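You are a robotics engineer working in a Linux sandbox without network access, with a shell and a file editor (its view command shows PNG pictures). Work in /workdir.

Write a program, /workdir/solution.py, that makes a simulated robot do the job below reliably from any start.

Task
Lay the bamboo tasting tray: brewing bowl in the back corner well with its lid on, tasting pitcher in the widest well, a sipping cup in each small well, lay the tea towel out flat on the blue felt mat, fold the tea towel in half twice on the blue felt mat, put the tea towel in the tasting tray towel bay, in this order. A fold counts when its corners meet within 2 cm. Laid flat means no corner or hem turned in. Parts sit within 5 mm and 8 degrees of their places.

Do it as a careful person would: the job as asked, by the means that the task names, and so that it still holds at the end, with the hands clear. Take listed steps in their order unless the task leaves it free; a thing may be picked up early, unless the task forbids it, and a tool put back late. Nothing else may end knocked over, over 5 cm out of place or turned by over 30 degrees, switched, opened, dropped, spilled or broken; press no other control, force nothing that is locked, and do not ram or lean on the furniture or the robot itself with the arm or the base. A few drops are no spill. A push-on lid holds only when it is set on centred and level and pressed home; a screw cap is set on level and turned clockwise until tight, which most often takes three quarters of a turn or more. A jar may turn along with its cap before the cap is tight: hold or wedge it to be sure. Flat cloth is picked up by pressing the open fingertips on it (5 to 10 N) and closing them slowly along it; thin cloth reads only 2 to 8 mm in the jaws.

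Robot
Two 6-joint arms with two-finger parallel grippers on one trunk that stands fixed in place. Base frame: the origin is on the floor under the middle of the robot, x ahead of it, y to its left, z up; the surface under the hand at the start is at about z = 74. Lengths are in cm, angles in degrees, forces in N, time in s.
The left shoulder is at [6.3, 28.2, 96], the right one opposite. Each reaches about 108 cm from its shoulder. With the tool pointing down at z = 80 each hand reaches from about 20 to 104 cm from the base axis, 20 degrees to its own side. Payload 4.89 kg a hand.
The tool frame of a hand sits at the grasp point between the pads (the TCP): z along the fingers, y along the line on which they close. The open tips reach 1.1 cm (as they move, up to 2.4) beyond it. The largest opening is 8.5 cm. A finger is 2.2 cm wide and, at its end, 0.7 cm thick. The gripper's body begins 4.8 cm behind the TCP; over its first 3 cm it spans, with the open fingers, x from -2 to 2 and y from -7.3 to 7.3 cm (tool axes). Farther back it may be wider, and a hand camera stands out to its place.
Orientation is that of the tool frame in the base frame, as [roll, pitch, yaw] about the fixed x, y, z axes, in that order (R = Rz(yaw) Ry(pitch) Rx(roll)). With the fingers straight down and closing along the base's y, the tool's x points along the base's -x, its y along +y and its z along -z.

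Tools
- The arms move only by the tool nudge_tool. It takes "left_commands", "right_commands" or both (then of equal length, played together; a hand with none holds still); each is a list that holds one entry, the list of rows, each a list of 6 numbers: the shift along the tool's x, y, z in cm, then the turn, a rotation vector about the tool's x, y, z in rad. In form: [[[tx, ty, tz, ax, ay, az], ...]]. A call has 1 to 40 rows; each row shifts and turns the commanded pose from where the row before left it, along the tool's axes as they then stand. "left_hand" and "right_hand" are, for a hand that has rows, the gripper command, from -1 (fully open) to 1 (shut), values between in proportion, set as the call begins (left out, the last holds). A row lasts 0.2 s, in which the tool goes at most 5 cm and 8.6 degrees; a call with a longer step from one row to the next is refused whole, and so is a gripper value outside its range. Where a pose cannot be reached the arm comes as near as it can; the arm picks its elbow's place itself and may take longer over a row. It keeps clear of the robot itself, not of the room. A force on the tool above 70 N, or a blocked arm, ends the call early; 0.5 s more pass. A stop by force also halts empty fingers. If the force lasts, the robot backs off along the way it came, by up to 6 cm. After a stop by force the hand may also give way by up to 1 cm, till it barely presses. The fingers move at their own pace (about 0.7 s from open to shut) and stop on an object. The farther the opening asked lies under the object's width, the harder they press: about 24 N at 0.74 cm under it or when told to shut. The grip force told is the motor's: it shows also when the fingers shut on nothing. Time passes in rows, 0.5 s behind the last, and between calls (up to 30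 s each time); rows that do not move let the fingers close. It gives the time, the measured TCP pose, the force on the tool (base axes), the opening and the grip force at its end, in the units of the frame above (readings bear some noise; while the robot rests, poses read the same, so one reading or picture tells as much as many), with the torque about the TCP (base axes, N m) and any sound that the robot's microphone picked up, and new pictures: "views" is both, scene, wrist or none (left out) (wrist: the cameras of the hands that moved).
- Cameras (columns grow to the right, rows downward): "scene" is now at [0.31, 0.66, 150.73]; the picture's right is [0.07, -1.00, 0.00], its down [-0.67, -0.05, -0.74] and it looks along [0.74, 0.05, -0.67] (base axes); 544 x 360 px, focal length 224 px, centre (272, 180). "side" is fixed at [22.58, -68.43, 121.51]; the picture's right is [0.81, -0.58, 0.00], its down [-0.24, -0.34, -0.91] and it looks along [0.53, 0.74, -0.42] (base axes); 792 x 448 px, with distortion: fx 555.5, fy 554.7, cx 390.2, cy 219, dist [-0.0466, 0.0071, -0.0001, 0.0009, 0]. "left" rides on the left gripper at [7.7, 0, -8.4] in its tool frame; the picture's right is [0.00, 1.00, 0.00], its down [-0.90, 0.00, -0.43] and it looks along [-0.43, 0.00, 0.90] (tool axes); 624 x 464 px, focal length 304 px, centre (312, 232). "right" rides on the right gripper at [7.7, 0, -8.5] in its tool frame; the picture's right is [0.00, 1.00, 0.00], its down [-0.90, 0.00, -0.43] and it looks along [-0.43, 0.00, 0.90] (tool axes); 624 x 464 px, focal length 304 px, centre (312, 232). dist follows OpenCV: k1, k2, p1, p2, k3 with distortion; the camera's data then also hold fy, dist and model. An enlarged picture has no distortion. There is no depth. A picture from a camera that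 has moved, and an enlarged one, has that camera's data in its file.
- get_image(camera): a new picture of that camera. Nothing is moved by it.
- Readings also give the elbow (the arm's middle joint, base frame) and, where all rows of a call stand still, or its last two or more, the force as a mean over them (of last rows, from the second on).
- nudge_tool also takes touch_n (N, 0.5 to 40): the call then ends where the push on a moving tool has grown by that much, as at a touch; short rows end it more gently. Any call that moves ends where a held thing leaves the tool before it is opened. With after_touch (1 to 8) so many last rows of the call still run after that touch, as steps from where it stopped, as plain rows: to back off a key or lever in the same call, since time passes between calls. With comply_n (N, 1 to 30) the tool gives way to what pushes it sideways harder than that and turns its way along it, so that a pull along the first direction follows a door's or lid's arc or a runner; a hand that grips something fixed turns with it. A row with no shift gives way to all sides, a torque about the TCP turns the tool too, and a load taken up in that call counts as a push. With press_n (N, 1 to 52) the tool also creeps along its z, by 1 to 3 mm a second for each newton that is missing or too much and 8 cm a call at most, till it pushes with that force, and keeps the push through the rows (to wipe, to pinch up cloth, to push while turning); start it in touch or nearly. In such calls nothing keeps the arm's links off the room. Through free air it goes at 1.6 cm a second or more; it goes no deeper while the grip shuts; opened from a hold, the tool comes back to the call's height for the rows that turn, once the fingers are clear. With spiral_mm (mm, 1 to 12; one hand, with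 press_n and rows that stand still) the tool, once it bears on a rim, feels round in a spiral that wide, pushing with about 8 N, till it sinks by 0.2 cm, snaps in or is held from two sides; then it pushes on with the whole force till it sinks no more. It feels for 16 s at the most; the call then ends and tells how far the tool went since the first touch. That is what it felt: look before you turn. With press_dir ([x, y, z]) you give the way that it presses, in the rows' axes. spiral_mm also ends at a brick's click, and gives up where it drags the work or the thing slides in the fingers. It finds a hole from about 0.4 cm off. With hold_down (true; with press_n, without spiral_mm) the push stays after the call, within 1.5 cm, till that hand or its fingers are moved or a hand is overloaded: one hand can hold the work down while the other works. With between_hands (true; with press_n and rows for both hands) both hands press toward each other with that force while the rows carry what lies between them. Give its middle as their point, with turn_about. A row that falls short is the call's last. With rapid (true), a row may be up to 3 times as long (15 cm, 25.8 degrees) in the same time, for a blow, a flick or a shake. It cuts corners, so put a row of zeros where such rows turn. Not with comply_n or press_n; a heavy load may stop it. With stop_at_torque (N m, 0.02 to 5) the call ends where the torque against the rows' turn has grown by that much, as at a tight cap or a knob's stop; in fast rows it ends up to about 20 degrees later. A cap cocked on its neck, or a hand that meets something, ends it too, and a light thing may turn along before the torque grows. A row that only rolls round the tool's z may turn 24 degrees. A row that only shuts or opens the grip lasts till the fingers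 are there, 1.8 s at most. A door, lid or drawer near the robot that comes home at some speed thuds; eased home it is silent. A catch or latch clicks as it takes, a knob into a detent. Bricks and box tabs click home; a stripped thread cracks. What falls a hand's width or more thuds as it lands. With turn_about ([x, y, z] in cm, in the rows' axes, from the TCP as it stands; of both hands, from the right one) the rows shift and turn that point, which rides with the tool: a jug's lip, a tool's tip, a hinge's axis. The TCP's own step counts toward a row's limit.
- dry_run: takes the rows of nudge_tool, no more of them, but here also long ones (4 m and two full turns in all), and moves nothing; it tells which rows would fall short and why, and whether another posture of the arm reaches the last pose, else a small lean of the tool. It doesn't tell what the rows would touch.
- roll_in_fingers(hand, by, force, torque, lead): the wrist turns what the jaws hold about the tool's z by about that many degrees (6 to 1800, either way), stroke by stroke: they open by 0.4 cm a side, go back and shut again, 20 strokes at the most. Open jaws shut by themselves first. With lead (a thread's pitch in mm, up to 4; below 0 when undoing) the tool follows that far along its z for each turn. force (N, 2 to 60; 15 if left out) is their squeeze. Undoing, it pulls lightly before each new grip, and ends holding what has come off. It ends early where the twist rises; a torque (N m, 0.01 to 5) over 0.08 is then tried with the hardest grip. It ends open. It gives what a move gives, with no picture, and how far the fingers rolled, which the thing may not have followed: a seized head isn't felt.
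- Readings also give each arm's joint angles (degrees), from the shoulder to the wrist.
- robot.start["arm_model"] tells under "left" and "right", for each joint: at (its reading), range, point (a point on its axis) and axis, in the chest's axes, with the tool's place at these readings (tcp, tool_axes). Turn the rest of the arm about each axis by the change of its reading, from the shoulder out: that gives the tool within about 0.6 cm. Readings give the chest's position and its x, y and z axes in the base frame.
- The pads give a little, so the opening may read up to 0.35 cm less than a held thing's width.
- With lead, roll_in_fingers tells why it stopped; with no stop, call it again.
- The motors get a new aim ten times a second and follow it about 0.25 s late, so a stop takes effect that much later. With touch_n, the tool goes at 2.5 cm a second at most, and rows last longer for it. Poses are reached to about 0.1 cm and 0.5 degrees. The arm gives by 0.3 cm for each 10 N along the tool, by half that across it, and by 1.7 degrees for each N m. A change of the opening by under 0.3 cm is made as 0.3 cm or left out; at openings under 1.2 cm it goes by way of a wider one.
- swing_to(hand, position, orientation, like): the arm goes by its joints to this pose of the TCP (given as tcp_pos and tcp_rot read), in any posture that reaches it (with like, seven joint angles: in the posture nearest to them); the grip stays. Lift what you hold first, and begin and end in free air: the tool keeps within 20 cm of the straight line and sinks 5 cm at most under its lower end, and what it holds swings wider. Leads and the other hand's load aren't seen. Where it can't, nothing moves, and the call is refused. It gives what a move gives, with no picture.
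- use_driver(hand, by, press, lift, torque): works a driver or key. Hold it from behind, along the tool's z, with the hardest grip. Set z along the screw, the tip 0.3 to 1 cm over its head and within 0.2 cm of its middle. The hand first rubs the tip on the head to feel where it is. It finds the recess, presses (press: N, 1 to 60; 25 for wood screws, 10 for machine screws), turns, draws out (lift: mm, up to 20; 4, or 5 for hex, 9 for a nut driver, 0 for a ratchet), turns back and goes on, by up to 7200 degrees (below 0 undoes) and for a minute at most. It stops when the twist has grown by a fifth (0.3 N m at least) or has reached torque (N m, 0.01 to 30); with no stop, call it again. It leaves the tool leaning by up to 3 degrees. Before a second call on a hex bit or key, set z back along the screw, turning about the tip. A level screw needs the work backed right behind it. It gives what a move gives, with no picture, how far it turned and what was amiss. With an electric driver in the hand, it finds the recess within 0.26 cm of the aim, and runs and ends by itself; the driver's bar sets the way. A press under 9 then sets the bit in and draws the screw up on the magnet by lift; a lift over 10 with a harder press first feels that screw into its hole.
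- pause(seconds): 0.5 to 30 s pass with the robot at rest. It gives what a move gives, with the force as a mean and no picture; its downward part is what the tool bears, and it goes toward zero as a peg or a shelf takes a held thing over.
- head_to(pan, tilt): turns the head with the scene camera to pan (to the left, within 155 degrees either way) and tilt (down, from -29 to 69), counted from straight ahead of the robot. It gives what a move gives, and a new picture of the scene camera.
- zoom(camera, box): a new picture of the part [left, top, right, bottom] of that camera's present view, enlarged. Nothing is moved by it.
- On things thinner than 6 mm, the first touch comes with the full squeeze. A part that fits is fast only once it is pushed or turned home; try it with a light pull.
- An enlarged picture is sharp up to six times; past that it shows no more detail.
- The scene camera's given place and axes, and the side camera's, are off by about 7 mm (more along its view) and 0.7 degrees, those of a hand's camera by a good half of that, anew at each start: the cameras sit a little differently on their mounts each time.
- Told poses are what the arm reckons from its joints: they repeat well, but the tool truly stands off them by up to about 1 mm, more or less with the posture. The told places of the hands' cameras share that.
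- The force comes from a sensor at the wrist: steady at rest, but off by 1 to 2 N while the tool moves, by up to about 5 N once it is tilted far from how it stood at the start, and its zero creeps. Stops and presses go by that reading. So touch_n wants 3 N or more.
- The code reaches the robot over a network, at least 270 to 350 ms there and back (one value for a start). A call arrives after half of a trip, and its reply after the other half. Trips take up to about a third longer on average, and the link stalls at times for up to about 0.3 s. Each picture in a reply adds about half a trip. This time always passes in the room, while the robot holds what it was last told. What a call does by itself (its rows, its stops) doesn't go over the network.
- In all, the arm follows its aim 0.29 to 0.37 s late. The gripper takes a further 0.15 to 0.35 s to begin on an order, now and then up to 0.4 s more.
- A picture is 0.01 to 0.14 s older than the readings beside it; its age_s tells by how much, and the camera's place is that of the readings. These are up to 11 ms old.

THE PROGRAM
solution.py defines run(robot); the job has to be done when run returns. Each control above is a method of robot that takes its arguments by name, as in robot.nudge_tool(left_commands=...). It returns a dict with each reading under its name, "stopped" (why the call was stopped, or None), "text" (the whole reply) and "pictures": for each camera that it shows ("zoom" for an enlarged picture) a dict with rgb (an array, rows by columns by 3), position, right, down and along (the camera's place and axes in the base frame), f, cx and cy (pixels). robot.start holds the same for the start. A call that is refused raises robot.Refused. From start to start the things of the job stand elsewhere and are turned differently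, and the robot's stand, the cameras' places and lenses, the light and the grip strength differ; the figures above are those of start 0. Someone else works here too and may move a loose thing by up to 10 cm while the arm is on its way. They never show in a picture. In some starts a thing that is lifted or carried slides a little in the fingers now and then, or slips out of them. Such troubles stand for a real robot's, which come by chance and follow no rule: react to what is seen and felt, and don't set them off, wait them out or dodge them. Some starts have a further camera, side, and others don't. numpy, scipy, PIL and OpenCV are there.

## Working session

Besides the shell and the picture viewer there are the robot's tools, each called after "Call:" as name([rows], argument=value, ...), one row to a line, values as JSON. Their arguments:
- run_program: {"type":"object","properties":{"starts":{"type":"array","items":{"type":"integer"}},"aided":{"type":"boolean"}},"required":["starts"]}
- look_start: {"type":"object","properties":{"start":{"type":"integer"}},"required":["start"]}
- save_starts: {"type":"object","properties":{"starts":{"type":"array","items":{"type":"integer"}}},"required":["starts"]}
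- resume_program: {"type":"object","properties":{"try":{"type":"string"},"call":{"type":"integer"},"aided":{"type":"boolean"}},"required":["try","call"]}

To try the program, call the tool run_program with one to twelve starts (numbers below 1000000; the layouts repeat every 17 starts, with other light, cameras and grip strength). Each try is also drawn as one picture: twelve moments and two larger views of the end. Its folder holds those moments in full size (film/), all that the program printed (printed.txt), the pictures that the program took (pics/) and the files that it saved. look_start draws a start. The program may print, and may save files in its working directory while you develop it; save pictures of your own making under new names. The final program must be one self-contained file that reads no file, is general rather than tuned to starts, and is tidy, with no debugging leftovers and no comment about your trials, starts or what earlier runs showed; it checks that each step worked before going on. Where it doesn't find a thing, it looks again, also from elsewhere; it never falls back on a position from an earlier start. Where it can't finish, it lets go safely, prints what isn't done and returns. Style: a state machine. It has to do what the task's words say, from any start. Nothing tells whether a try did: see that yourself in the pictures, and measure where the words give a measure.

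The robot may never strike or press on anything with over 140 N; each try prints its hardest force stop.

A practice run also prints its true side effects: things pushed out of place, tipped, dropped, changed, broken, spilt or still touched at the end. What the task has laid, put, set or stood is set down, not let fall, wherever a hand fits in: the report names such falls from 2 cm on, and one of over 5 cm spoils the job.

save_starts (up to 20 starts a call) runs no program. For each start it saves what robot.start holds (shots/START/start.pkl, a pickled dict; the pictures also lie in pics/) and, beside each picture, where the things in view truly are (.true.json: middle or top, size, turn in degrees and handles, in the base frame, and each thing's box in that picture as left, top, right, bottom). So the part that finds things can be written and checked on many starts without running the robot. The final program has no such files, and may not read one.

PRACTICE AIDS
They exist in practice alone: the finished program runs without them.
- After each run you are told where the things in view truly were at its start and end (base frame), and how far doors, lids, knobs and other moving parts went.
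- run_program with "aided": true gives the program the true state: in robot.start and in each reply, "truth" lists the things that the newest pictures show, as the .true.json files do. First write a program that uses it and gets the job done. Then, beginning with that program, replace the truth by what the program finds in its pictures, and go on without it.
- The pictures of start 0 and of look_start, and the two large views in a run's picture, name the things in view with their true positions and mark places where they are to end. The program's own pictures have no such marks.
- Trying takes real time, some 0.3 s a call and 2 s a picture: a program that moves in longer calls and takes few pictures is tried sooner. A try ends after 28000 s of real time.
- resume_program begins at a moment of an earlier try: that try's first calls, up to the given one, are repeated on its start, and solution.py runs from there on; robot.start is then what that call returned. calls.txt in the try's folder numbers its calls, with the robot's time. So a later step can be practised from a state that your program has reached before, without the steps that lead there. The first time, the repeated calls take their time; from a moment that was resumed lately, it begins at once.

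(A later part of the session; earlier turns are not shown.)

```bash
cd /workdir && cat src/p3_tray.py src/p4_serve.py
```

```text
# ---------------------------------------------------------------- the tray and the tea things

@dataclass(frozen=True)
class Kind:
    """A round tea thing: its circular edges as (radius, height), and where the pads take it."""
    name: str
    count: int
    radius: float
    height: float
    edges: tuple
    grip_width: float
    bite: float
    blue: bool = False


BOWL = Kind("brewing bowl", 1, 3.2, 4.8, ((3.2, 4.8), (2.97, 4.8)), 6.35, 2.0)
LID = Kind("lid", 1, 3.25, 2.58, ((3.23, 0.72), (1.02, 2.58), (0.82, 2.58)), 2.0, 0.82)
PITCHER = Kind("tasting pitcher", 1, 2.6, 4.8, ((2.51, 4.8), (2.2, 4.8)), 5.0, 2.2)
CUP = Kind("sipping cup", 2, 2.4, 2.75, ((2.36, 2.65), (2.06, 2.7)), 4.75, 1.7, blue=True)
KINDS = (BOWL, LID, PITCHER, CUP)

TRAY_SIZE = np.array([21.6, 35.6])
TRAY_WALL = 0.6
RIM_Z, DECK_Z, WELL_Z, BAY_Z = TABLE_Z + 2.2, TABLE_Z + 1.8, TABLE_Z + 1.3, TABLE_Z + 0.6
DECK_EDGE = 3.5
LID_SEAT = 4.2
LEAST_SCORE = 0.29
LEAST_SAMENESS = 0.4
HOVER = 10.0
# The wells in the tray's axes, in the order in which they are filled, with their radii.
WELLS = ((BOWL, (5.0, 13.5), 2.15), (PITCHER, (5.0, 6.8), 2.6), (CUP, (-5.0, 13.5), 1.85), (CUP, (-5.0, 6.8), 1.85))


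@dataclass
class Thing:
    kind: Kind
    foot: np.ndarray
    score: float = 1.0

    @property
    def top(self):
        return self.foot[2] + self.kind.height

    @property
    def rim(self):
        return lifted(self.foot[:2] + self.kind.radius * direction(np.arange(0, 360, 15)).T, self.top)

    def clearance(self, points):
        return float(np.maximum(np.linalg.norm(points[:, :2] - self.foot[:2], axis=1) - self.kind.radius,
                                points[:, 2] - self.top).min())


class Patch:
    """A horizontal grid onto which pictures are laid; its first index runs along x."""

    def __init__(self, centre, half, step):
        self.step = step
        count = 2 * np.round(np.broadcast_to(half, 2) / step).astype(int) + 1
        self.low = np.asarray(centre, float)[:2] - step * (count // 2)
        self.points = self.place(np.moveaxis(np.indices(count), 0, -1))
        self.known_edges = {}

    def place(self, index):
        return self.low + self.step * np.asarray(index, float)

    def seen(self, view, image, z):
        return view.sample(image, lifted(self.points, z))

    def edges(self, views, z):
        """Edges at height z, summed over the views: their doubled angles as complex numbers, and the views' count."""
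        if z in self.known_edges:
            return self.known_edges[z]
        field, count = 0, 0
        for view in views:
            image = cv2.GaussianBlur(self.seen(view, view.rgb, z), (0, 0), 0.06 / self.step)
            slope = (cv2.Sobel(image, -1, 0, 1) + 1j * cv2.Sobel(image, -1, 1, 0)) / (8 * self.step)
            strongest = cv2.dilate((np.abs(slope) ** 2).mean(-1), np.ones((2 * round(0.12 / self.step) + 1,) * 2))
            faint = 0.25 * (image.mean(-1) + 0.1)
            clear = cv2.erode(self.seen(view, view.clear, z), np.ones((7, 7)))
            field = field + clear * (slope ** 2).mean(-1) / (strongest + faint ** 2)
            count = count + clear
        self.known_edges[z] = field, count
        return field, count

    def ring_fit(self, edges, radius):
        """For every centre, how well the edges follow a circle of that radius, from -1 to 1."""
        offset = Patch((0, 0), radius + 2 * self.step, self.step).points @ (1, 1j)
        ring = np.maximum(1 - np.abs(np.abs(offset) - radius) / self.step, 0)
        ring /= ring.sum()
        spokes = ring * np.exp(2j * np.angle(offset))
        field, count = edges
        fit = correlate(field.real, spokes.real) + correlate(field.imag, spokes.imag)
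        return fit / np.maximum(correlate(count, ring), 0.7)

    def peak(self, field):
        """The place of a field's highest value, between the grid's points."""
        index = np.array(np.unravel_index(np.argmax(field), field.shape))
        around = np.pad(field, 1, mode="edge")[index[0]:index[0] + 3, index[1]:index[1] + 3]
        lines = np.array([around[:, 1], around[1]])
        return self.place(index + (lines[:, 2] - lines[:, 0]) / (2 * lines @ (-1, 2, -1) + 1e-6))


def correlate(field, kernel):
    return cv2.filter2D(field.astype(np.float32), -1, kernel, borderType=cv2.BORDER_CONSTANT)


def likeness(patch, views, kind, foot_z):
    """For every place of the patch, how much the pictures look like that thing standing there."""
    weights = np.sqrt([radius for radius, _ in kind.edges])
    fit = np.average([patch.ring_fit(patch.edges(views, foot_z + height), radius)
                      for radius, height in kind.edges], 0, weights)
    radius, height = kind.edges[0]
    right, count = 0, 0
    for view in views:
        colour = view.coloured(BLUE) if kind.blue else (view.hsv[..., 1] < 0.22).astype(np.float32)
        right = right + patch.seen(view, colour * view.clear, foot_z + height)
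        count = count + patch.seen(view, view.clear, foot_z + height)
    disc = (np.linalg.norm(Patch((0, 0), radius, patch.step).points, axis=-1) < radius).astype(np.float32)
    return fit * np.clip(correlate(right, disc) / (0.6 * correlate(count, disc) + 1), 0, 1)


def locate(views, kind, foot, reach):
    """The best match for a thing of this kind within reach of a place."""
    patch = Patch(foot, reach + kind.radius + 0.5, 0.06)
    field = likeness(patch, views, kind, foot[2]) * (np.abs(patch.points - foot[:2]).max(-1) <= reach)
    return Thing(kind, lifted(patch.peak(field), foot[2]), float(field.max()))


def find_things(views, area, tray, mat):
    """The tea things that stand upright in an area, on the table, the mat or the tray."""
    table = Patch(area.centre, area.size / 2, 0.12)
    deck, bay = (Patch(tray.at(0, middle), 13.0, 0.12) for middle in (10.5, -6.8))
    floors = [(table, TABLE_Z, tray.outside(table.points) > 1, KINDS),
              (deck, WELL_Z, tray.outside(deck.points) < 0, KINDS),
              (deck, WELL_Z + LID_SEAT, tray.outside(deck.points) < 0, [LID]),
              (bay, BAY_Z, bay_of(tray).outside(bay.points) < 0, KINDS)]
    matches = []
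    for patch, z, where, kinds in floors:
        for kind in kinds:
            field = likeness(patch, views, kind, z) * where
            for xy in patch.place(np.argwhere((field > 0.2) & (field == ndimage.maximum_filter(field, 25)))):
                matches.append(locate(views, kind, lifted(xy, MAT_Z if mat.outside(xy) < 0 else z), 0.5))
    things = []
    for match in sorted(matches, key=lambda thing: -thing.score):
        if (match.score > LEAST_SCORE and sum(thing.kind is match.kind for thing in things) < match.kind.count
                and all(dist(thing.foot[:2], match.foot[:2]) > 4.2 or stacked(thing, match) for thing in things)):
            things.append(match)
    return things


def spout_heading(views, pitcher):
    """The heading in which the bright rim bulges outward."""
    angles = np.arange(0.0, 360.0, 2.0)
    points = lifted(pitcher.foot[:2] + np.multiply.outer([2.25, 2.62, 2.95], direction(angles).T), pitcher.top)
    bulge = sum((view.sample(view.rgb, points).mean(-1).T @ (-0.7, 1, -0.3)) * view.sample(view.clear, points).min(0)
                for view in views)
    return angles[np.argmax(ndimage.gaussian_filter1d(bulge, 3, mode="wrap"))]


def sameness(before, after, thing):
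    """How alike a held thing looks in two pictures of the hand's camera; it falls if the thing slides."""
    inside = before.clear - before.without(thing.rim).clear
    details = [np.tanh(cv2.Laplacian(cv2.GaussianBlur(np.log(view.rgb.mean(-1) + 0.05), (0, 0), 2.0), -1) / 0.005)
               for view in (before, after)]
    return np.corrcoef(*(detail[inside > 0] for detail in details))[0, 1]


def bay_of(tray):
    near = TRAY_WALL - TRAY_SIZE[1] / 2
    return Rect(tray.at(0, (near + DECK_EDGE) / 2), tray.yaw,
                np.array([TRAY_SIZE[0] - 2 * TRAY_WALL, DECK_EDGE - near]))


def tray_clearance(tray, points):
    beside = np.maximum(tray.outside(points), -bay_of(tray).outside(points))
    return float(np.maximum(beside, points[:, 2] - RIM_Z + 0.6).min())


def stacked(first, second):
    return {first.kind, second.kind} == {BOWL, LID} and abs(first.foot[2] - second.foot[2]) > LID_SEAT - 1


def tray_edges():
    """Points on the tray's edges in its own axes, with the edges' normals, by height."""
    def outline(half):
        along = np.linspace(-0.95, 0.95, 24)
        return [(point * half, normal) for side in (-1, 1) for t in along
                for point, normal in ((np.array([side, t]), 0.0), (np.array([t, side]), 90.0))]

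    deck = [(np.add(centre, radius * direction(angle)), angle)
            for _, centre, radius in WELLS for angle in range(0, 360, 15)]
    deck += [(np.array([x, DECK_EDGE]), 90.0) for x in np.linspace(-9, 9, 24)]
    return {RIM_Z: outline(TRAY_SIZE / 2) + outline(TRAY_SIZE / 2 - TRAY_WALL), DECK_Z: deck}


def rough_place(views, colour, z, area, narrowest):
    """The rectangle round the largest stretch of a colour in an area, leaving out narrow parts."""
    patch = Patch(area.centre, area.size / 2, 0.4)
    votes = sum(patch.seen(view, view.coloured(colour) * view.clear, z) for view in views)
    count = sum(patch.seen(view, view.clear, z) for view in views)
    brush = np.ones((round(narrowest / patch.step),) * 2)
    mask = largest(ndimage.binary_opening(ndimage.binary_closing(votes > 0.5 * count + 0.01), brush))
    return Rect.around(patch.points[mask]) if mask.sum() * patch.step ** 2 > 150 else None


def fit_tray(views, guess, reach):
    """The tray's pose that suits the pictures' edges best near a guess, and how well it does."""
    patch = Patch(guess.centre, 21 + reach, 0.08)
    layers = [(patch.edges(views, z), np.array([point for point, _ in model]) @ (1, 1j),
               np.radians([normal for _, normal in model])) for z, model in tray_edges().items()]

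    def fit(poses):
        spin = np.exp(1j * np.radians(poses[:, 2:]))
        total = seen = 0
        for (field, count), points, normals in layers:
            at = points * spin + (poses[:, :2] @ (1, 1j))[:, None]
            index = np.round((np.dstack([at.real, at.imag]) - patch.low) / patch.step).astype(int)
            index = tuple(np.clip(index, 0, len(field) - 1).transpose(2, 0, 1))
            total = total + (field[index] * np.exp(-2j * normals) / spin ** 2).real.sum(1)
            seen = seen + count[index].sum(1)
        return total / np.maximum(seen, 40)

    best = np.r_[guess.centre, guess.yaw]
    for span, steps in ((reach, round(reach / 0.14)), (0.2, 5)):
        line = np.linspace(-span, span, 2 * steps + 1)
        poses = best + np.array(list(product(line, line, 3 * line)))
        scores = np.concatenate([fit(part) for part in np.array_split(poses, 1 + len(poses) // 2000)])
        best = poses[np.argmax(scores)]
    return Rect(best[:2], best[2], TRAY_SIZE), scores.max()


def find_tray(views, area, last_seen):
    """The tray, with the deck at the end that its second axis points to."""
    if last_seen is not None:
        tray, score = fit_tray(views, last_seen, 0.45)
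        if score > 1.3 * LEAST_SCORE:
            return tray
    rough = rough_place(views, BAMBOO, RIM_Z, area, 1.2)
    if rough is None:
        return None
    yaw = rough.yaw + (90 if rough.size[0] > rough.size[1] else 0)
    tray, score = max((fit_tray(views, Rect(rough.centre, yaw + flip, TRAY_SIZE), 1.4) for flip in (0, 180)),
                      key=lambda result: result[1])
    return tray if score > LEAST_SCORE else None


# ---------------------------------------------------------------- taking and setting down tea things

@dataclass
class Grip:
    """How the tool stands to a thing's foot: its yaw, and its lean about the closing line."""
    kind: Kind
    yaw: float
    lean: float

    @property
    def opening(self):
        return min(self.kind.grip_width + 1.8, MAX_OPENING)

    def pose(self, foot):
        """The pads' lowest corner goes the thing's bite below its top; a steep lean stops short, to reach far."""
        rotation = tool_down(self.yaw, self.lean)
        sine, cosine = np.sin(np.radians(self.lean)), np.cos(np.radians(self.lean))
        aside = 0.7 * sine
        depth = (self.kind.bite - (1.1 - abs(aside)) * abs(sine)) / cosine
        short = 0.09 * (self.kind.bite - 0.8) * max(abs(self.lean) - 30, 0) * unit(lifted(rotation[:, 2], 0.0))
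        top = foot + self.kind.height * UP - short
        return top + rotation @ (-aside, 0, depth - tip_reach(self.kind.grip_width)), rotation


def raised(pose, by):
    return pose[0] + by * UP, pose[1]


class Table:
    """What is known of the things on the table, and the planning of grips among them."""

    def __init__(self, body, mat):
        self.body, self.mat = body, mat
        self.tray = None
        self.things = []

    def clearance(self, points, but):
        return min([tray_clearance(self.tray, points), points[:, 2].min() - TABLE_Z + 0.5]
                   + [thing.clearance(points) for thing in self.things if not any(thing is other for other in but)])

    def grip_cost(self, grip, foot, but):
        """Infinite where the arm cannot come down on the place; else lower the more room it has."""
        pose = grip.pose(foot)
        arm_room = min(self.body.room({"left": raised(pose, by)}) for by in (0.0, HOVER))
        if arm_room < 0.8:
            return np.inf
        finger_room = min(self.clearance(gripper_points(*pose, opening), but)
                          for opening in (grip.opening, grip.kind.grip_width))
        if finger_room < 0.15:
            return np.inf
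        return 60 * max(1.0 - finger_room, 0) + 10 * max(2.5 - arm_room, 0) + 0.02 * abs(grip.yaw + 60)

    def best_release(self, grip, goal, but, turn_by):
        """The cost and the grip for setting a held thing down, turned by the wanted angle if it can be."""
        wanted = grip.yaw + (turn_by or 0.0)
        options = [replace(grip, yaw=wrap(wanted + more)) for more in range(0, 360, 15)]
        return min(((self.grip_cost(option, goal, but)
                     + abs(wrap(option.yaw - wanted)) * (0.02 if turn_by is None else 2.0), option)
                    for option in options), key=lambda pair: pair[0])

    def plan_grip(self, thing, goal, but, turn_by):
        """The grip that suits both the thing's place and its goal best, with as little lean as may be."""
        best, least = None, np.inf
        for lean in sorted(range(-45, 46, 5), key=abs):
            lean_cost = abs(lean) * (1.0 if thing.kind is LID else 0.4)
            if lean_cost > least:
                break
            grips = [Grip(thing.kind, yaw, lean) for yaw in range(-180, 180, 15 if lean < 45 else 5)]
            for cost, grip in sorted(((self.grip_cost(grip, thing.foot, [thing]) + lean_cost, grip)
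                                      for grip in grips), key=lambda pair: pair[0])[:1 if turn_by is None else 8]:
                if cost < least:
                    cost += self.best_release(grip, goal, but, turn_by)[0]
                    best, least = (grip, cost) if cost < least else (best, least)
        return best

    def free_spot(self, thing):
        """The nearest level place for the thing that has room all round and lies within easy reach."""
        spots = Patch(self.mat.centre + (0, 20), 26.0, 1.0).points.reshape(-1, 2)
        good = ((np.abs(self.mat.outside(spots)) > 4) & (self.tray.outside(spots) > 7)
                & (spots[:, 0] > self.mat.centre[0] - 10) & (spots[:, 1] < self.mat.centre[1] + 45)
                & (np.linalg.norm(spots - self.body.arm["left"].base[:2], axis=1) < 93))
        for other in self.things:
            good &= np.linalg.norm(spots - other.foot[:2], axis=1) > 9
        spot = min(spots[good], key=lambda spot: dist(spot, thing.foot[:2]))
        return lifted(spot, MAT_Z if self.mat.outside(spot) < 0 else TABLE_Z)

    def carry_path(self, grip, foot, release, goal, but):
        """The lowest way from foot to above goal that is clear even if the thing slides down the fingers."""
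        along = lifted(goal - foot, 0.0)
        share = max(0.5, 1 - 9 / max(np.linalg.norm(along), 1))
        yaws = [np.degrees(self.body.arm["left"].blendable(*end)[3]) for end in (grip.pose(foot), release.pose(goal))]
        between = replace(grip, yaw=np.interp(share, (0, 1), yaws))
        outline = lifted(grip.kind.radius * direction(np.arange(0, 360, 30)).T, 0.9 - grip.kind.bite)
        offset = grip.pose(np.zeros(3))
        lowest = max(RIM_Z + 0.2 + grip.kind.bite, foot[2] + 1.5)
        for low, detour in product(lowest + np.arange(10), (0, -7, 7, -14, 14)):
            via, high = foot + share * along + detour * np.cross(UP, unit(along)), max(low, goal[2] + 1.5)
            path = [grip.pose(lifted(foot, low)), *(between.pose(lifted(via, z)) for z in sorted({low, high})),
                    release.pose(lifted(goal, high))]
            poses = [step["left"] for step in self.body.steps({"left": path[1:]}, 1.5, {"left": path[0]})]
            points = np.vstack([np.vstack([gripper_points(position, rotation, grip.kind.grip_width),
                                           position - rotation @ offset[1].T @ offset[0] + outline])
                                for position, rotation in poses])
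            at_ends = [self.clearance(np.vstack([gripper_points(*pose, grip.kind.grip_width), place + outline]), but)
                       for pose, place in ((path[0], lifted(foot, low)), (path[-1], lifted(goal, high)))]
            if (self.clearance(points, but) > max(min(1.2, min(at_ends) - 0.1), 0.1)
                    and self.body.is_free({"left": path[1:]}, {"left": path[0]})):
                return path
        raise Trouble(f"no way to carry the {grip.kind.name}")
```

```bash
cd /workdir && cat src/p5_towel.py src/p6_cloth.py
```

```text
# ---------------------------------------------------------------- seeing the towel

TOWEL_SIZE = np.array([27.4, 29.6])
CLOTH_Z = MAT_Z + 0.15


@dataclass
class Corner:
    """A tip of the towel's outline, the two ways along the outline, and how likely it is a free corner."""
    point: np.ndarray
    onward: np.ndarray
    back: np.ndarray
    bluntness: float
    score: float
    index: int


def outward(onward):
    """The normal that points out of an anticlockwise outline."""
    return np.array([onward[1], -onward[0]])


def red_blot(patch, views, z, near):
    """The towel-coloured stretch of the patch that lies nearest to a place, and where each view is clear."""
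    clear = np.array([patch.seen(view, view.clear, z) > 0.99 for view in views])
    red = np.array([patch.seen(view, view.coloured(RED), z) > 0.5 for view in views])
    mask = ndimage.binary_closing((red | ~clear).all(0) & clear.any(0), iterations=2)
    labels, count = ndimage.label(ndimage.binary_opening(ndimage.binary_fill_holes(mask), iterations=2))
    blots = [blot for blot in (labels == k + 1 for k in range(count))
             if blot.sum() * patch.step ** 2 > 80 and dist(patch.points[blot].mean(0), near) < 42]
    if not blots:
        raise Lost("the towel is not to be seen")
    return min(blots, key=lambda blot: dist(patch.points[blot].mean(0), near)), clear


class Towel:
    """The towel's anticlockwise outline, from pictures taken from above."""
    STEP = 0.25

    def __init__(self, views, near, z=CLOTH_Z):
        self.patch = patch = Patch(near, 36.0, 0.12)
        self.mask, clear = red_blot(patch, views, z, near)
        self.area = self.mask.sum() * patch.step ** 2
        self.centre = patch.points[self.mask].mean(0)
        unseen = ~ndimage.binary_erosion(clear.any(0))
        self.whole = (ndimage.binary_dilation(self.mask, iterations=4) & unseen).sum() < 30
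        inner = ndimage.binary_erosion(self.mask, iterations=3)
        self.shades = [np.where(seen & inner, np.log(patch.seen(view, view.rgb, z).mean(-1) + 0.02), np.nan)
                       for view, seen in zip(views, clear)]
        contours, _ = cv2.findContours(self.mask.T.astype(np.uint8), cv2.RETR_EXTERNAL, cv2.CHAIN_APPROX_NONE)
        loop = ndimage.gaussian_filter1d(patch.place(max(contours, key=len)[:, 0]), 1.5, axis=0, mode="wrap")
        if cv2.contourArea(loop.astype(np.float32), oriented=True) < 0:
            loop = loop[::-1]
        way = np.r_[0, np.cumsum(np.linalg.norm(np.roll(loop, -1, 0) - loop, axis=1))]
        self.outline = np.column_stack([np.interp(np.arange(0, way[-1], self.STEP), way[:-1], part, period=way[-1])
                                        for part in loop.T])
        self.box = Rect.around(self.outline)

    def rim(self, point, normal):
        """The point, moved along the normal onto the outline close to it; None if there is none."""
        offsets = self.outline - point
        beyond = offsets @ normal
        close = (np.abs(offsets @ outward(normal)) < 1.1) & (np.abs(beyond) < 3.5)
        return point + np.percentile(beyond[close], 80) * normal if close.any() else None

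    @cached_property
    def corners(self):
        """The outline's tips."""
        points = self.outline @ (1, 1j)
        bend = np.angle((np.roll(points, -8) - points) / (points - np.roll(points, 8)), deg=True)
        tips = np.nonzero((bend > 30) & (bend == ndimage.maximum_filter1d(bend, 17, mode="wrap")))[0]
        return [self.corner(tip) for tip in tips]

    def corner(self, index):
        """Judge a tip: a free corner is square, sharp, straight and evenly lit."""
        points = np.roll(self.outline @ (1, 1j), -index)
        arms, middles, wobble = [], [], 0.0
        for arm in (points[3:20], points[-3:-20:-1]):
            along = np.polyfit(np.arange(len(arm)), arm, 1)[0]
            arms.append(along / abs(along))
            middles.append(arm.mean())
            wobble += ((arm - arm.mean()) / arms[-1]).imag.std()
        angle = np.angle(arms[1] / arms[0], deg=True) % 360
        meet = middles[0] + arms[0] * ((middles[1] - middles[0]) / arms[1]).imag / (arms[0] / arms[1]).imag
        blunt = abs(meet - points[0])
        point, onward, back = (np.array([v.real, v.imag]) for v in (meet if blunt < 0.6 else points[0], *arms))
        close = np.linalg.norm(self.patch.points - point, axis=-1) < 5
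        shades = [shade[close & np.isfinite(shade)] for shade in self.shades]
        uneven = max([np.ptp(np.percentile(shade, (2, 98))) for shade in shades if len(shade) > 20], default=1.0)
        score = np.exp(-((angle - 90) / 25) ** 2 - (wobble / 0.3) ** 2 - (blunt / 1.2) ** 2 - (uneven / 0.5) ** 2)
        return Corner(point, onward, back, blunt, score, index)

    def hems(self):
        """Pairs of tips in anticlockwise order, each with the likelihood that they are the ends of one hem."""
        pairs = []
        for first, second in permutations(self.corners, 2):
            span = dist(first.point, second.point)
            way = np.roll(self.outline, -first.index, 0)[:(second.index - first.index) % len(self.outline)]
            if 11 < span < TOWEL_SIZE[1] + 1.5 and len(way) < len(self.outline) / 2:
                bow = np.abs((way - first.point) @ outward(unit(second.point - first.point))).mean()
                shape = (max(TOWEL_SIZE[0] - span, 0) / 9) ** 2 + (bow / 2) ** 2
                pairs.append(((first.score + 0.08) * (second.score + 0.08) * np.exp(-shape), first, second))
        return sorted(pairs, key=lambda pair: -pair[0])

    @cached_property
    def quad(self):
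        """The outline's points that lie farthest into the corners of its box, anticlockwise from the far right."""
        return np.array([self.outline[np.argmax(self.box.local(self.outline) @ signs)]
                         for signs in ((1, -1), (1, 1), (-1, 1), (-1, -1))])

    @cached_property
    def dent(self):
        """How far the outline falls back, at a side or a corner, from the rectangle that its sides follow."""
        def rect(p):
            return Rect(p[:2], p[2], p[3:])

        box = rect(least_squares(lambda p: rect(p).outside(self.outline), np.r_[self.box.centre, self.box.yaw, self.box.size],
                                 loss="cauchy", f_scale=0.15).x)
        corners = [box.at(*box.size / 2 * signs) for signs in product((-1, 1), repeat=2)]
        return max(-box.outside(self.outline).min(), *(np.linalg.norm(self.outline - corner, axis=1).min() for corner in corners))

    def is_flat(self, lifts):
        """Whether it shows its whole area, with no corner or hem turned in; each lift leaves a little more crease."""
        creased = np.clip(lifts - 1, 0, 4)
        return self.area > (0.95 - 0.008 * creased) * TOWEL_SIZE.prod() and self.dent < 1.95 + 0.12 * creased

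    def is_folded(self, size, slack=0.0):
        """Whether it fills a rectangle of that size: layers that are out of line make it larger and ragged."""
        excess = self.box.size - size
        return (excess.max() < 1.3 + slack and excess.min() > -5.5
                and self.area > (0.87 - 0.1 * slack) * self.box.size.prod())

    def near_corners(self):
        """The two corners of the end that points to the robot."""
        end = self.outline[self.outline[:, 0] < self.outline[:, 0].min() + 6]
        return {hand: end[np.argmax(SIDE[hand] * end[:, 1] - end[:, 0])] for hand in HANDS}

    def flank(self, hand, x):
        """Where the line of the towel's left or right side crosses that x."""
        xs = self.outline[:, 0]
        start = max(xs.min() + 2, x + 3)
        stop = np.clip(xs.max() - 2.5, start + 1, start + 6)
        slices = [self.outline[np.argsort(np.abs(xs - at))[:6]] for at in np.linspace(start, stop, 7)]
        points = np.array([part[np.argmax(SIDE[hand] * part[:, 1])] for part in slices])
        return np.polyval(np.polyfit(*points.T, 1), x)

    def extent(self, y):
        """The least and the greatest x of the outline at that y."""
        xs = self.outline[np.abs(self.outline[:, 1] - y) < max(1.1, np.abs(self.outline[:, 1] - y).min() + 0.1), 0]
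        return xs.min(), xs.max()

    def has_moved(self, view, point):
        """Whether a newer picture shows the outline near a point elsewhere."""
        patch = self.patch
        band = ndimage.binary_dilation(self.mask, iterations=20) & ~ndimage.binary_erosion(self.mask, iterations=4)
        where = ~band & (np.linalg.norm(patch.points - point, axis=-1) < 7) & (patch.seen(view, view.clear, CLOTH_Z) > 0.99)
        red = patch.seen(view, view.coloured(RED), CLOTH_Z) > 0.5
        return any(part.sum() > 300 and (red != self.mask)[part].mean() > 0.3
                   for part in (where & self.mask, where & ~self.mask))


# ---------------------------------------------------------------- handling the towel

PINCH_FORCE = 7.0
# A pinch from above creases the cloth and catches only its top layer. Where that matters, the towel is brought
# to stand out over the table's edge, and the fingers clamp it flat from the side.
CLAMP_LEANS, CLAMP_MARGIN = (-75, -70, -65, -60, -54), 2.3
FACING_TURNS = {"left": 180, "right": 0}
FACING_SPLAYS = {"left": 14, "right": 14}


def by_tips(tips, rotation, opening=0.0):
    """The tool's pose that puts the fingertips at a point."""
    return tips - tip_reach(opening) * rotation[:, 2], rotation


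def upward(rotation):
    """The way from the lower finger to the upper one."""
    return rotation[:, 1] * np.sign(rotation[2, 1])


def as_paths(stations):
    """A list of poses for each hand, from a list of stations that each give all hands' poses."""
    return {hand: [station[hand] for station in stations] for hand in stations[0]}


def all_raised(poses, by):
    return {hand: raised(pose, by) for hand, pose in poses.items()}


@dataclass
class Pinch:
    """Where a hand takes the cloth: the middle between the open fingertips, and the tool's pose."""
    point: np.ndarray
    pose: tuple
    opening: float


class Cloth:
    """Looking at the towel, taking hold of it, carrying it and letting go of it."""

    def __init__(self, body, mat, edge):
        self.body, self.mat, self.edge = body, mat, edge
        self.misses = self.shakes = 0

    def tips(self, hand):
        position, rotation = self.body.pose(hand)
        return position + tip_reach(self.body.opening(hand)) * rotation[:, 2]

    def reaching(self, hand, tips, rotation):
        """The pose with shut fingertips at a point, leaning away from the arm's base as far as it has to."""
        arm = self.body.arm[hand]
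        axis = np.cross(lifted(tips - arm.base, 0.0), UP)
        poses = (by_tips(tips, turn(axis, lean) @ rotation) for lean in range(0, 50, 2))
        return next((pose for pose in poses if arm.solve(*pose)["spare"] > 1.2), by_tips(tips, rotation))

    def abreast(self, middle, z, span, turns, line=90.0, lean=0.0, splays=None):
        """Both hands at a height over the mat, on a line of that heading from the right hand to the left one.

        They close across the line, lean about it, and splay apart along it to leave room for the wrists.
        """
        along, splays = direction(line), splays or dict.fromkeys(HANDS, 2 * max(14.5 - span, 0.0))
        return {hand: self.reaching(hand, lifted(middle + SIDE[hand] * span / 2 * along, MAT_Z + z),
                                    turn(lifted(along, 0.0), lean) @ tool_down(line + turns[hand], splays[hand]))
                for hand in HANDS}

    def facing(self, points, z, lean):
        """Both hands with their fingertips over these points, closing forward and back."""
        left, right = (points[hand] for hand in HANDS)
        return self.abreast((left + right) / 2, z, dist(left, right), FACING_TURNS, heading(left - right), lean,
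                            FACING_SPLAYS)

    def views_from(self, middle, z, lean=0.0):
        self.body.travel_both(self.abreast(middle, z, 22.0, FACING_TURNS, lean=lean), opening=MAX_OPENING, settle=1)
        return {hand: self.body.look(hand) for hand in HANDS}

    def look(self, near):
        """The towel as both hands see it from either side of a place."""
        views = self.views_from(np.array([min(near[0], self.mat.centre[0]) - 2, near[1]]), 26.6)
        return Towel(list(views.values()), near)

    # ---- pinching

    def pinch(self, hand, point, yaw, opening):
        """Open fingertips on the cloth, closing across the heading yaw, as upright as may be; None if out of reach."""
        arm, z = self.body.arm[hand], MAT_Z if self.mat.outside(point) < 1 else TABLE_Z
        if point[0] < self.edge + 0.8:
            return None
        for lean in sorted(range(-36, 37, 2), key=abs):
            rotation = tool_down(yaw, lean)
            pose = by_tips(lifted(point, z + 1.1 * abs(rotation[2, 0])), rotation, opening)
            if all(arm.reaches(*raised(pose, by)) for by in (-0.5, 5.0)) and arm.solve(*pose)["spare"] > 0.7:
                return Pinch(point, pose, opening)
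        return None

    def pinch_on_rim(self, hand, towel, point, normal, yaw, opening, inset):
        """A pinch on the towel's outline; after a miss it takes more of the cloth."""
        rim, more = towel.rim(point, normal), 0.4 * (self.misses % 4)
        return None if rim is None else self.pinch(hand, rim - (inset + more) * normal, yaw, opening + 1.5 * more)

    def take(self, towel, pinches):
        """See that the cloth still lies there, press the open fingertips on it and close them along it."""
        body, hands = self.body, list(pinches)
        if None in pinches.values():
            raise Trouble("the towel is out of reach")
        body.travel_both({hand: raised(pinch.pose, 5.0) for hand, pinch in pinches.items()},
                         opening=pinches[hands[0]].opening)
        if any(towel.has_moved(body.look(hand), pinch.point) for hand, pinch in pinches.items()):
            raise Trouble("the towel is no longer where it was")
        body.move({hand: [raised(pinch.pose, 0.5)] for hand, pinch in pinches.items()}, step=0.5, touch_n=4)
        for _ in range(3):
            body.hold(hands, rows=4, press_n=PINCH_FORCE)
            if all(body.force(hand)[2] > PINCH_FORCE / 2 for hand in hands):
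                break
        body.hold(hands, rows=2, opening=0.0, press_n=PINCH_FORCE)
        body.shift(hands, 0.6 * UP, step=0.4)
        for hand in hands:
            if self.holds(hand) and body.squeeze(hand) < 12:
                body.hold([hand], opening=body.opening(hand) + 0.35)
                body.hold([hand], rows=2, opening=0.0)
        self.misses = 0 if all(self.holds(hand) for hand in hands) else self.misses + 1
        if self.misses:
            raise Trouble("the fingers did not catch the towel")

    # ---- clamping at the table's edge

    def lanes(self, towel):
        """The y at which each hand is to take the towel's near end."""
        return {hand: towel.flank(hand, self.edge - 1) - SIDE[hand] * CLAMP_MARGIN for hand in HANDS}

    def overhangs(self, towel):
        """How far the towel stands out over the edge in each lane; where it droops, a look from the front tells."""
        lanes = self.lanes(towel)
        overhangs = {hand: self.edge - towel.extent(y)[0] for hand, y in lanes.items()}
        if max(overhangs.values()) > 0:
            views = self.views_from(np.array([self.edge - 16, np.mean(list(lanes.values()))]), 22.0, -25.0)
            for hand, view in views.items():
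                patch = Patch((self.edge - 6, lanes[hand]), (6.0, 0.5), 0.1)
                red = patch.seen(view, view.coloured(RED), TABLE_Z).mean(1).sum() * patch.step
                overhangs[hand] = red if red > 0.2 else min(overhangs[hand], 0.0)
        return overhangs

    def clamp(self, towel, overhangs, layers):
        """Scoop the overhanging end up from under the table, and shut the fingers on so many layers."""
        body, lanes = self.body, self.lanes(towel)
        opening = np.clip(2 * max(overhangs.values()) - 0.8, 6.0, MAX_OPENING)
        places = [(-4.8, 0.0), (-3.8, 1.8 - opening), (0.8, 1.8 - opening), (0.6, -TABLE_THICKNESS - 0.9),
                  (-0.55, -TABLE_THICKNESS - 0.3), (-0.55, 0.9)]

        def lower_tips(x, z, lean):
            points = {hand: np.array([self.edge + x, y]) for hand, y in lanes.items()}
            poses = {}
            for hand, (position, rotation) in self.facing(points, TABLE_Z - MAT_Z + z, lean).items():
                middle = position + tip_reach(0.0) * rotation[:, 2] + opening / 2 * upward(rotation)
                poses[hand] = by_tips(middle, rotation, opening)
            return poses

        body.travel_both(lower_tips(-4.6, 10.0, -37), opening=opening)
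        ways = ([lower_tips(x, z, lean) for x, z in places] for lean in CLAMP_LEANS)
        way = next((way for way in ways if body.allows(as_paths(way))), None)
        if way is None:
            raise Trouble("the hands cannot get under the towel")
        body.go(as_paths(way[:2]), step=3.0)
        body.move(as_paths(way[2:]), step=1.0, touch_n=8)
        body.hold(HANDS, rows=2, opening=0.0)
        if min(body.opening(hand) for hand in HANDS) < 0.07 * layers:
            self.release(HANDS, opening)
            raise Trouble("the fingers did not catch all layers")

    def draw_back(self, towel):
        """Pin the overhanging towel under the shut fingertips and slide it back onto the mat."""
        body, points = self.body, {}
        for hand in HANDS:
            y = towel.centre[1] + 3.5 * SIDE[hand]
            points[hand] = np.array([np.clip(towel.extent(y)[1] - 3, self.edge + 2, self.edge + 6.5), y])
        body.travel_both(self.facing(points, 4.0, 0.0), opening=0.0, settle=2)
        body.move(as_paths([self.facing(points, -0.4, 0.0)]), step=0.5, touch_n=3)
        body.shift(HANDS, np.array([14.0, 0.0, 0.0]), step=0.5, press_n=3)
        body.shift(HANDS, 6 * UP, step=1.5)

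    def held_at(self, x, z, lean):
        """Both hands at that distance from the table's edge, each straight ahead of where it is."""
        return self.facing({hand: np.array([self.edge + x, self.tips(hand)[1]]) for hand in HANDS}, z, lean)

    # ---- holding

    def span(self):
        return dist(self.tips("left")[:2], self.tips("right")[:2])

    def holds(self, hand):
        return 0.05 < self.body.opening(hand) < 2.5 and self.body.squeeze(hand) > 1.5

    def carry(self, stations, step=2.2, settle=1):
        self.body.go(as_paths(stations), step=step, settle=settle)
        if not all(self.holds(hand) for hand in stations[0]):
            raise Trouble("the towel has left the fingers")

    def release(self, hands, opening):
        """Open the fingers and draw them off the cloth: backward where they lie flat, else along themselves."""
        body, paths = self.body, {}
        body.hold(hands, rows=2, opening=opening)
        for hand in hands:
            position, rotation = body.pose(hand)
            back = -rotation[:, 2]
            ways = [(3, 0), (3, 5)]
            if back[2] < 0.7:
                back, ways = np.array([-1.0, 0.0, 0.0]), [(4.4, 0.5), (5.4, 3), (5.4, 9)]
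            paths[hand] = [(position + far * back + high * UP, rotation) for far, high in ways]
        body.move(paths, step=1.2)

    def lift_upper_fingers(self, by):
        """Part the level jaws further, while the lower fingers stay where they are."""
        body = self.body
        body.move({hand: [(body.position(hand) + by / 2 * upward(body.rotation(hand)), body.rotation(hand))]
                   for hand in HANDS}, step=0.6, settle=1, opening=body.opening("left") + by)

    def put_down(self):
        """Lay a hanging towel on the mat, however it is held, and let go of it."""
        body = self.body
        holding = [hand for hand in HANDS if self.holds(hand)]
        height = max([self.tips(hand)[2] - MAT_Z for hand in holding], default=0.0)
        if height > 5:
            between = (self.tips("left") - self.tips("right"))[:2]
            line = heading(between)
            turns = {hand: 180 * (body.rotation(hand)[:2, 0] @ between > 0) for hand in HANDS}
            paths = as_paths([self.abreast(self.mat.centre + (x, 0), z, np.linalg.norm(between), turns, line)
                              for x, z in ((height / 4, height), (-height / 4, 2.0))])
            if len(holding) == 1 and np.linalg.norm(between) > 32 or not body.is_free(paths):
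                paths = {hand: [by_tips(lifted(self.mat.centre + (x, 0), MAT_Z + z), body.rotation(hand))
                                for x, z in ((0, height), (-height / 4, 3.0))] for hand in holding[:1]}
            body.move(paths, step=2.2)
        if holding:
            self.release(HANDS if height < 5 else holding, 4.0)


# ---------------------------------------------------------------- spreading the towel

HEM_OPENING, HEM_INSET = 3.6, 0.8
# A free corner that gets between the fingers rolls up, so they keep farther from it than from a folded tip.
CORNER_MARGIN, TIP_MARGIN = 2.8, 1.6
HANG_HEIGHT, TIP_HANG_HEIGHT, LAY_LEAN = 31.0, 42.0, 20.0
# A tip that scores less is rather a fold with the corner tucked under it; the wrist turns to swing that out.
FREE_CORNER_SCORE, SWING = 0.5, 30.0


class Spreading(Cloth):
    """The towel is lifted by the two ends of a hem, hangs out and is drawn over the mat."""

    def lift_stations(self, pinches, turns):
        left, right = (pinches[hand].point for hand in HANDS)
        middle, span, line = (left + right) / 2, dist(left, right) - 0.5, heading(left - right)
        return [self.abreast(middle + share * (self.mat.centre - middle), 6 + (HANG_HEIGHT - 6) * share, span, turns,
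                             line + share * wrap(90 - line)) for share in np.linspace(0, 1, 5)]

    def lay_stations(self, span, turns, swung):
        """The hanging towel touches down beyond the mat's middle and is drawn out towards the robot."""
        return [*(self.abreast(self.mat.centre + (x, 0), z, span, swung)
                  for x, z in ((22, HANG_HEIGHT), (22, 29), (17, 23), (-10.5, 5))),
                self.abreast(self.mat.centre + (-14.2, 0), 1.4, span, turns, lean=LAY_LEAN)]

    def plan_lift(self, towel):
        """The best hem to lift the towel by, as each hand's pinch and its turns against the hem; None if none does.

        Turning the towel over leaves its creases standing up, which matters the more, the flatter it lies.
        """
        most, best = 0.0, None
        flip_worth = 0.25 if towel.area > 0.8 * TOWEL_SIZE.prod() else 0.6
        for merit, first, second in towel.hems():
            tucked = {"left": first.score < min(second.score, FREE_CORNER_SCORE),
                      "right": second.score < min(first.score, FREE_CORNER_SCORE)}
            margins = [TIP_MARGIN if tucked[hand] else CORNER_MARGIN for hand in HANDS]
            ends = [(first.point + margins[0] * first.onward, outward(first.onward), heading(first.onward)),
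                    (second.point + margins[1] * second.back, -outward(second.back), heading(second.back))]
            for flipped, halves in product((False, True), product((0, 180), repeat=2)):
                worth = merit * (flip_worth if flipped else 1.0) * 0.97 ** (sum(halves) / 180)
                if worth <= most:
                    continue
                pinches = {hand: self.pinch_on_rim(hand, towel, point, normal, yaw + half, HEM_OPENING, HEM_INSET)
                           for hand, (point, normal, yaw), half in zip(HANDS, ends[::-1] if flipped else ends, halves)}
                if None in pinches.values():
                    continue
                turns = {"left": 180 + halves[0], "right": halves[1]}
                swung = {hand: turns[hand] - SIDE[hand] * SWING * (tucked[hand] and not flipped) for hand in HANDS}
                poses = {hand: pinch.pose for hand, pinch in pinches.items()}
                stations = [poses, *self.lift_stations(pinches, turns), *self.lay_stations(26.0, turns, swung)]
                if self.body.is_free(as_paths(stations), start=all_raised(poses, 5)):
                    most, best = worth, (pinches, turns, swung)
        return best

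    def pull(self):
        """How hard the towel draws the hands together."""
        self.body.hold(HANDS, rows=3)
        return (self.body.force("right") - self.body.force("left"))[1] / 2

    def stretch(self, turns):
        """Part the hands till the hem between them is just taut; gives their distance."""
        span, slack = self.span(), self.pull()
        while span < 31:
            span += 1.0
            self.carry([self.abreast(self.mat.centre, HANG_HEIGHT, span, turns)], step=0.4, settle=0)
            pull = self.pull() - slack
            if pull > 0.9:
                return span - pull / 2.2
        return span

    def pat(self, points):
        """Press the shut fingertips on the creases at these points."""
        body = self.body
        body.travel_both(self.facing(points, 3.5, 0.0), opening=0.0, settle=2)
        body.move(as_paths([self.facing(points, 0.0, 0.0)]), step=0.5, touch_n=6)
        body.hold(HANDS, rows=3, press_n=10)
        body.shift(HANDS, 5 * UP, step=1.5)

    def spread(self, towel, pinches, turns, swung):
        self.take(towel, pinches)
        self.carry(self.lift_stations(pinches, turns), step=2.5)
        stations = self.lay_stations(self.stretch(turns), turns, swung)
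        self.carry(stations[:1], settle=10)
        self.carry(stations[1:])
        creases = {hand: self.tips(hand)[:2] for hand in HANDS}
        self.release(HANDS, 5.5)
        self.pat(creases)

    def shake_out(self, towel):
        """Lift the towel by the top layer at one tip till it hangs free, and draw it slantwise over the mat."""
        body = self.body
        body.park(*HANDS)
        tips = np.roll(sorted(towel.corners, key=lambda corner: corner.point.sum()), -self.shakes)
        self.shakes += 1
        for corner, hand, half in product(tips, HANDS[::-1], (0, 180)):
            inward = unit(corner.onward + corner.back)
            point = np.maximum(corner.point + 3.2 * inward, (self.edge + 2.6, -np.inf))
            pinch = self.pinch(hand, point, heading(inward) + half, 4.2 + 0.6 * (self.misses % 4))
            if pinch is None:
                continue
            places = [(point - self.mat.centre, 5), ((0, 0), TIP_HANG_HEIGHT), ((20, 20 * SIDE[hand]), TIP_HANG_HEIGHT),
                      ((-13, -12 * SIDE[hand]), 5), ((-15, -14 * SIDE[hand]), 1.6)]
            stations = [{hand: self.reaching(hand, lifted(self.mat.centre + place, MAT_Z + z),
                                             tool_down(heading(inward) + half))} for place, z in places]
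            if body.is_free(as_paths(stations), start={hand: pinch.pose}):
                self.take(towel, {hand: pinch})
                self.carry(stations[:3], settle=10)
                self.carry(stations[3:])
                return self.release([hand], 5.5)
        raise Trouble("no way to take the towel")
```

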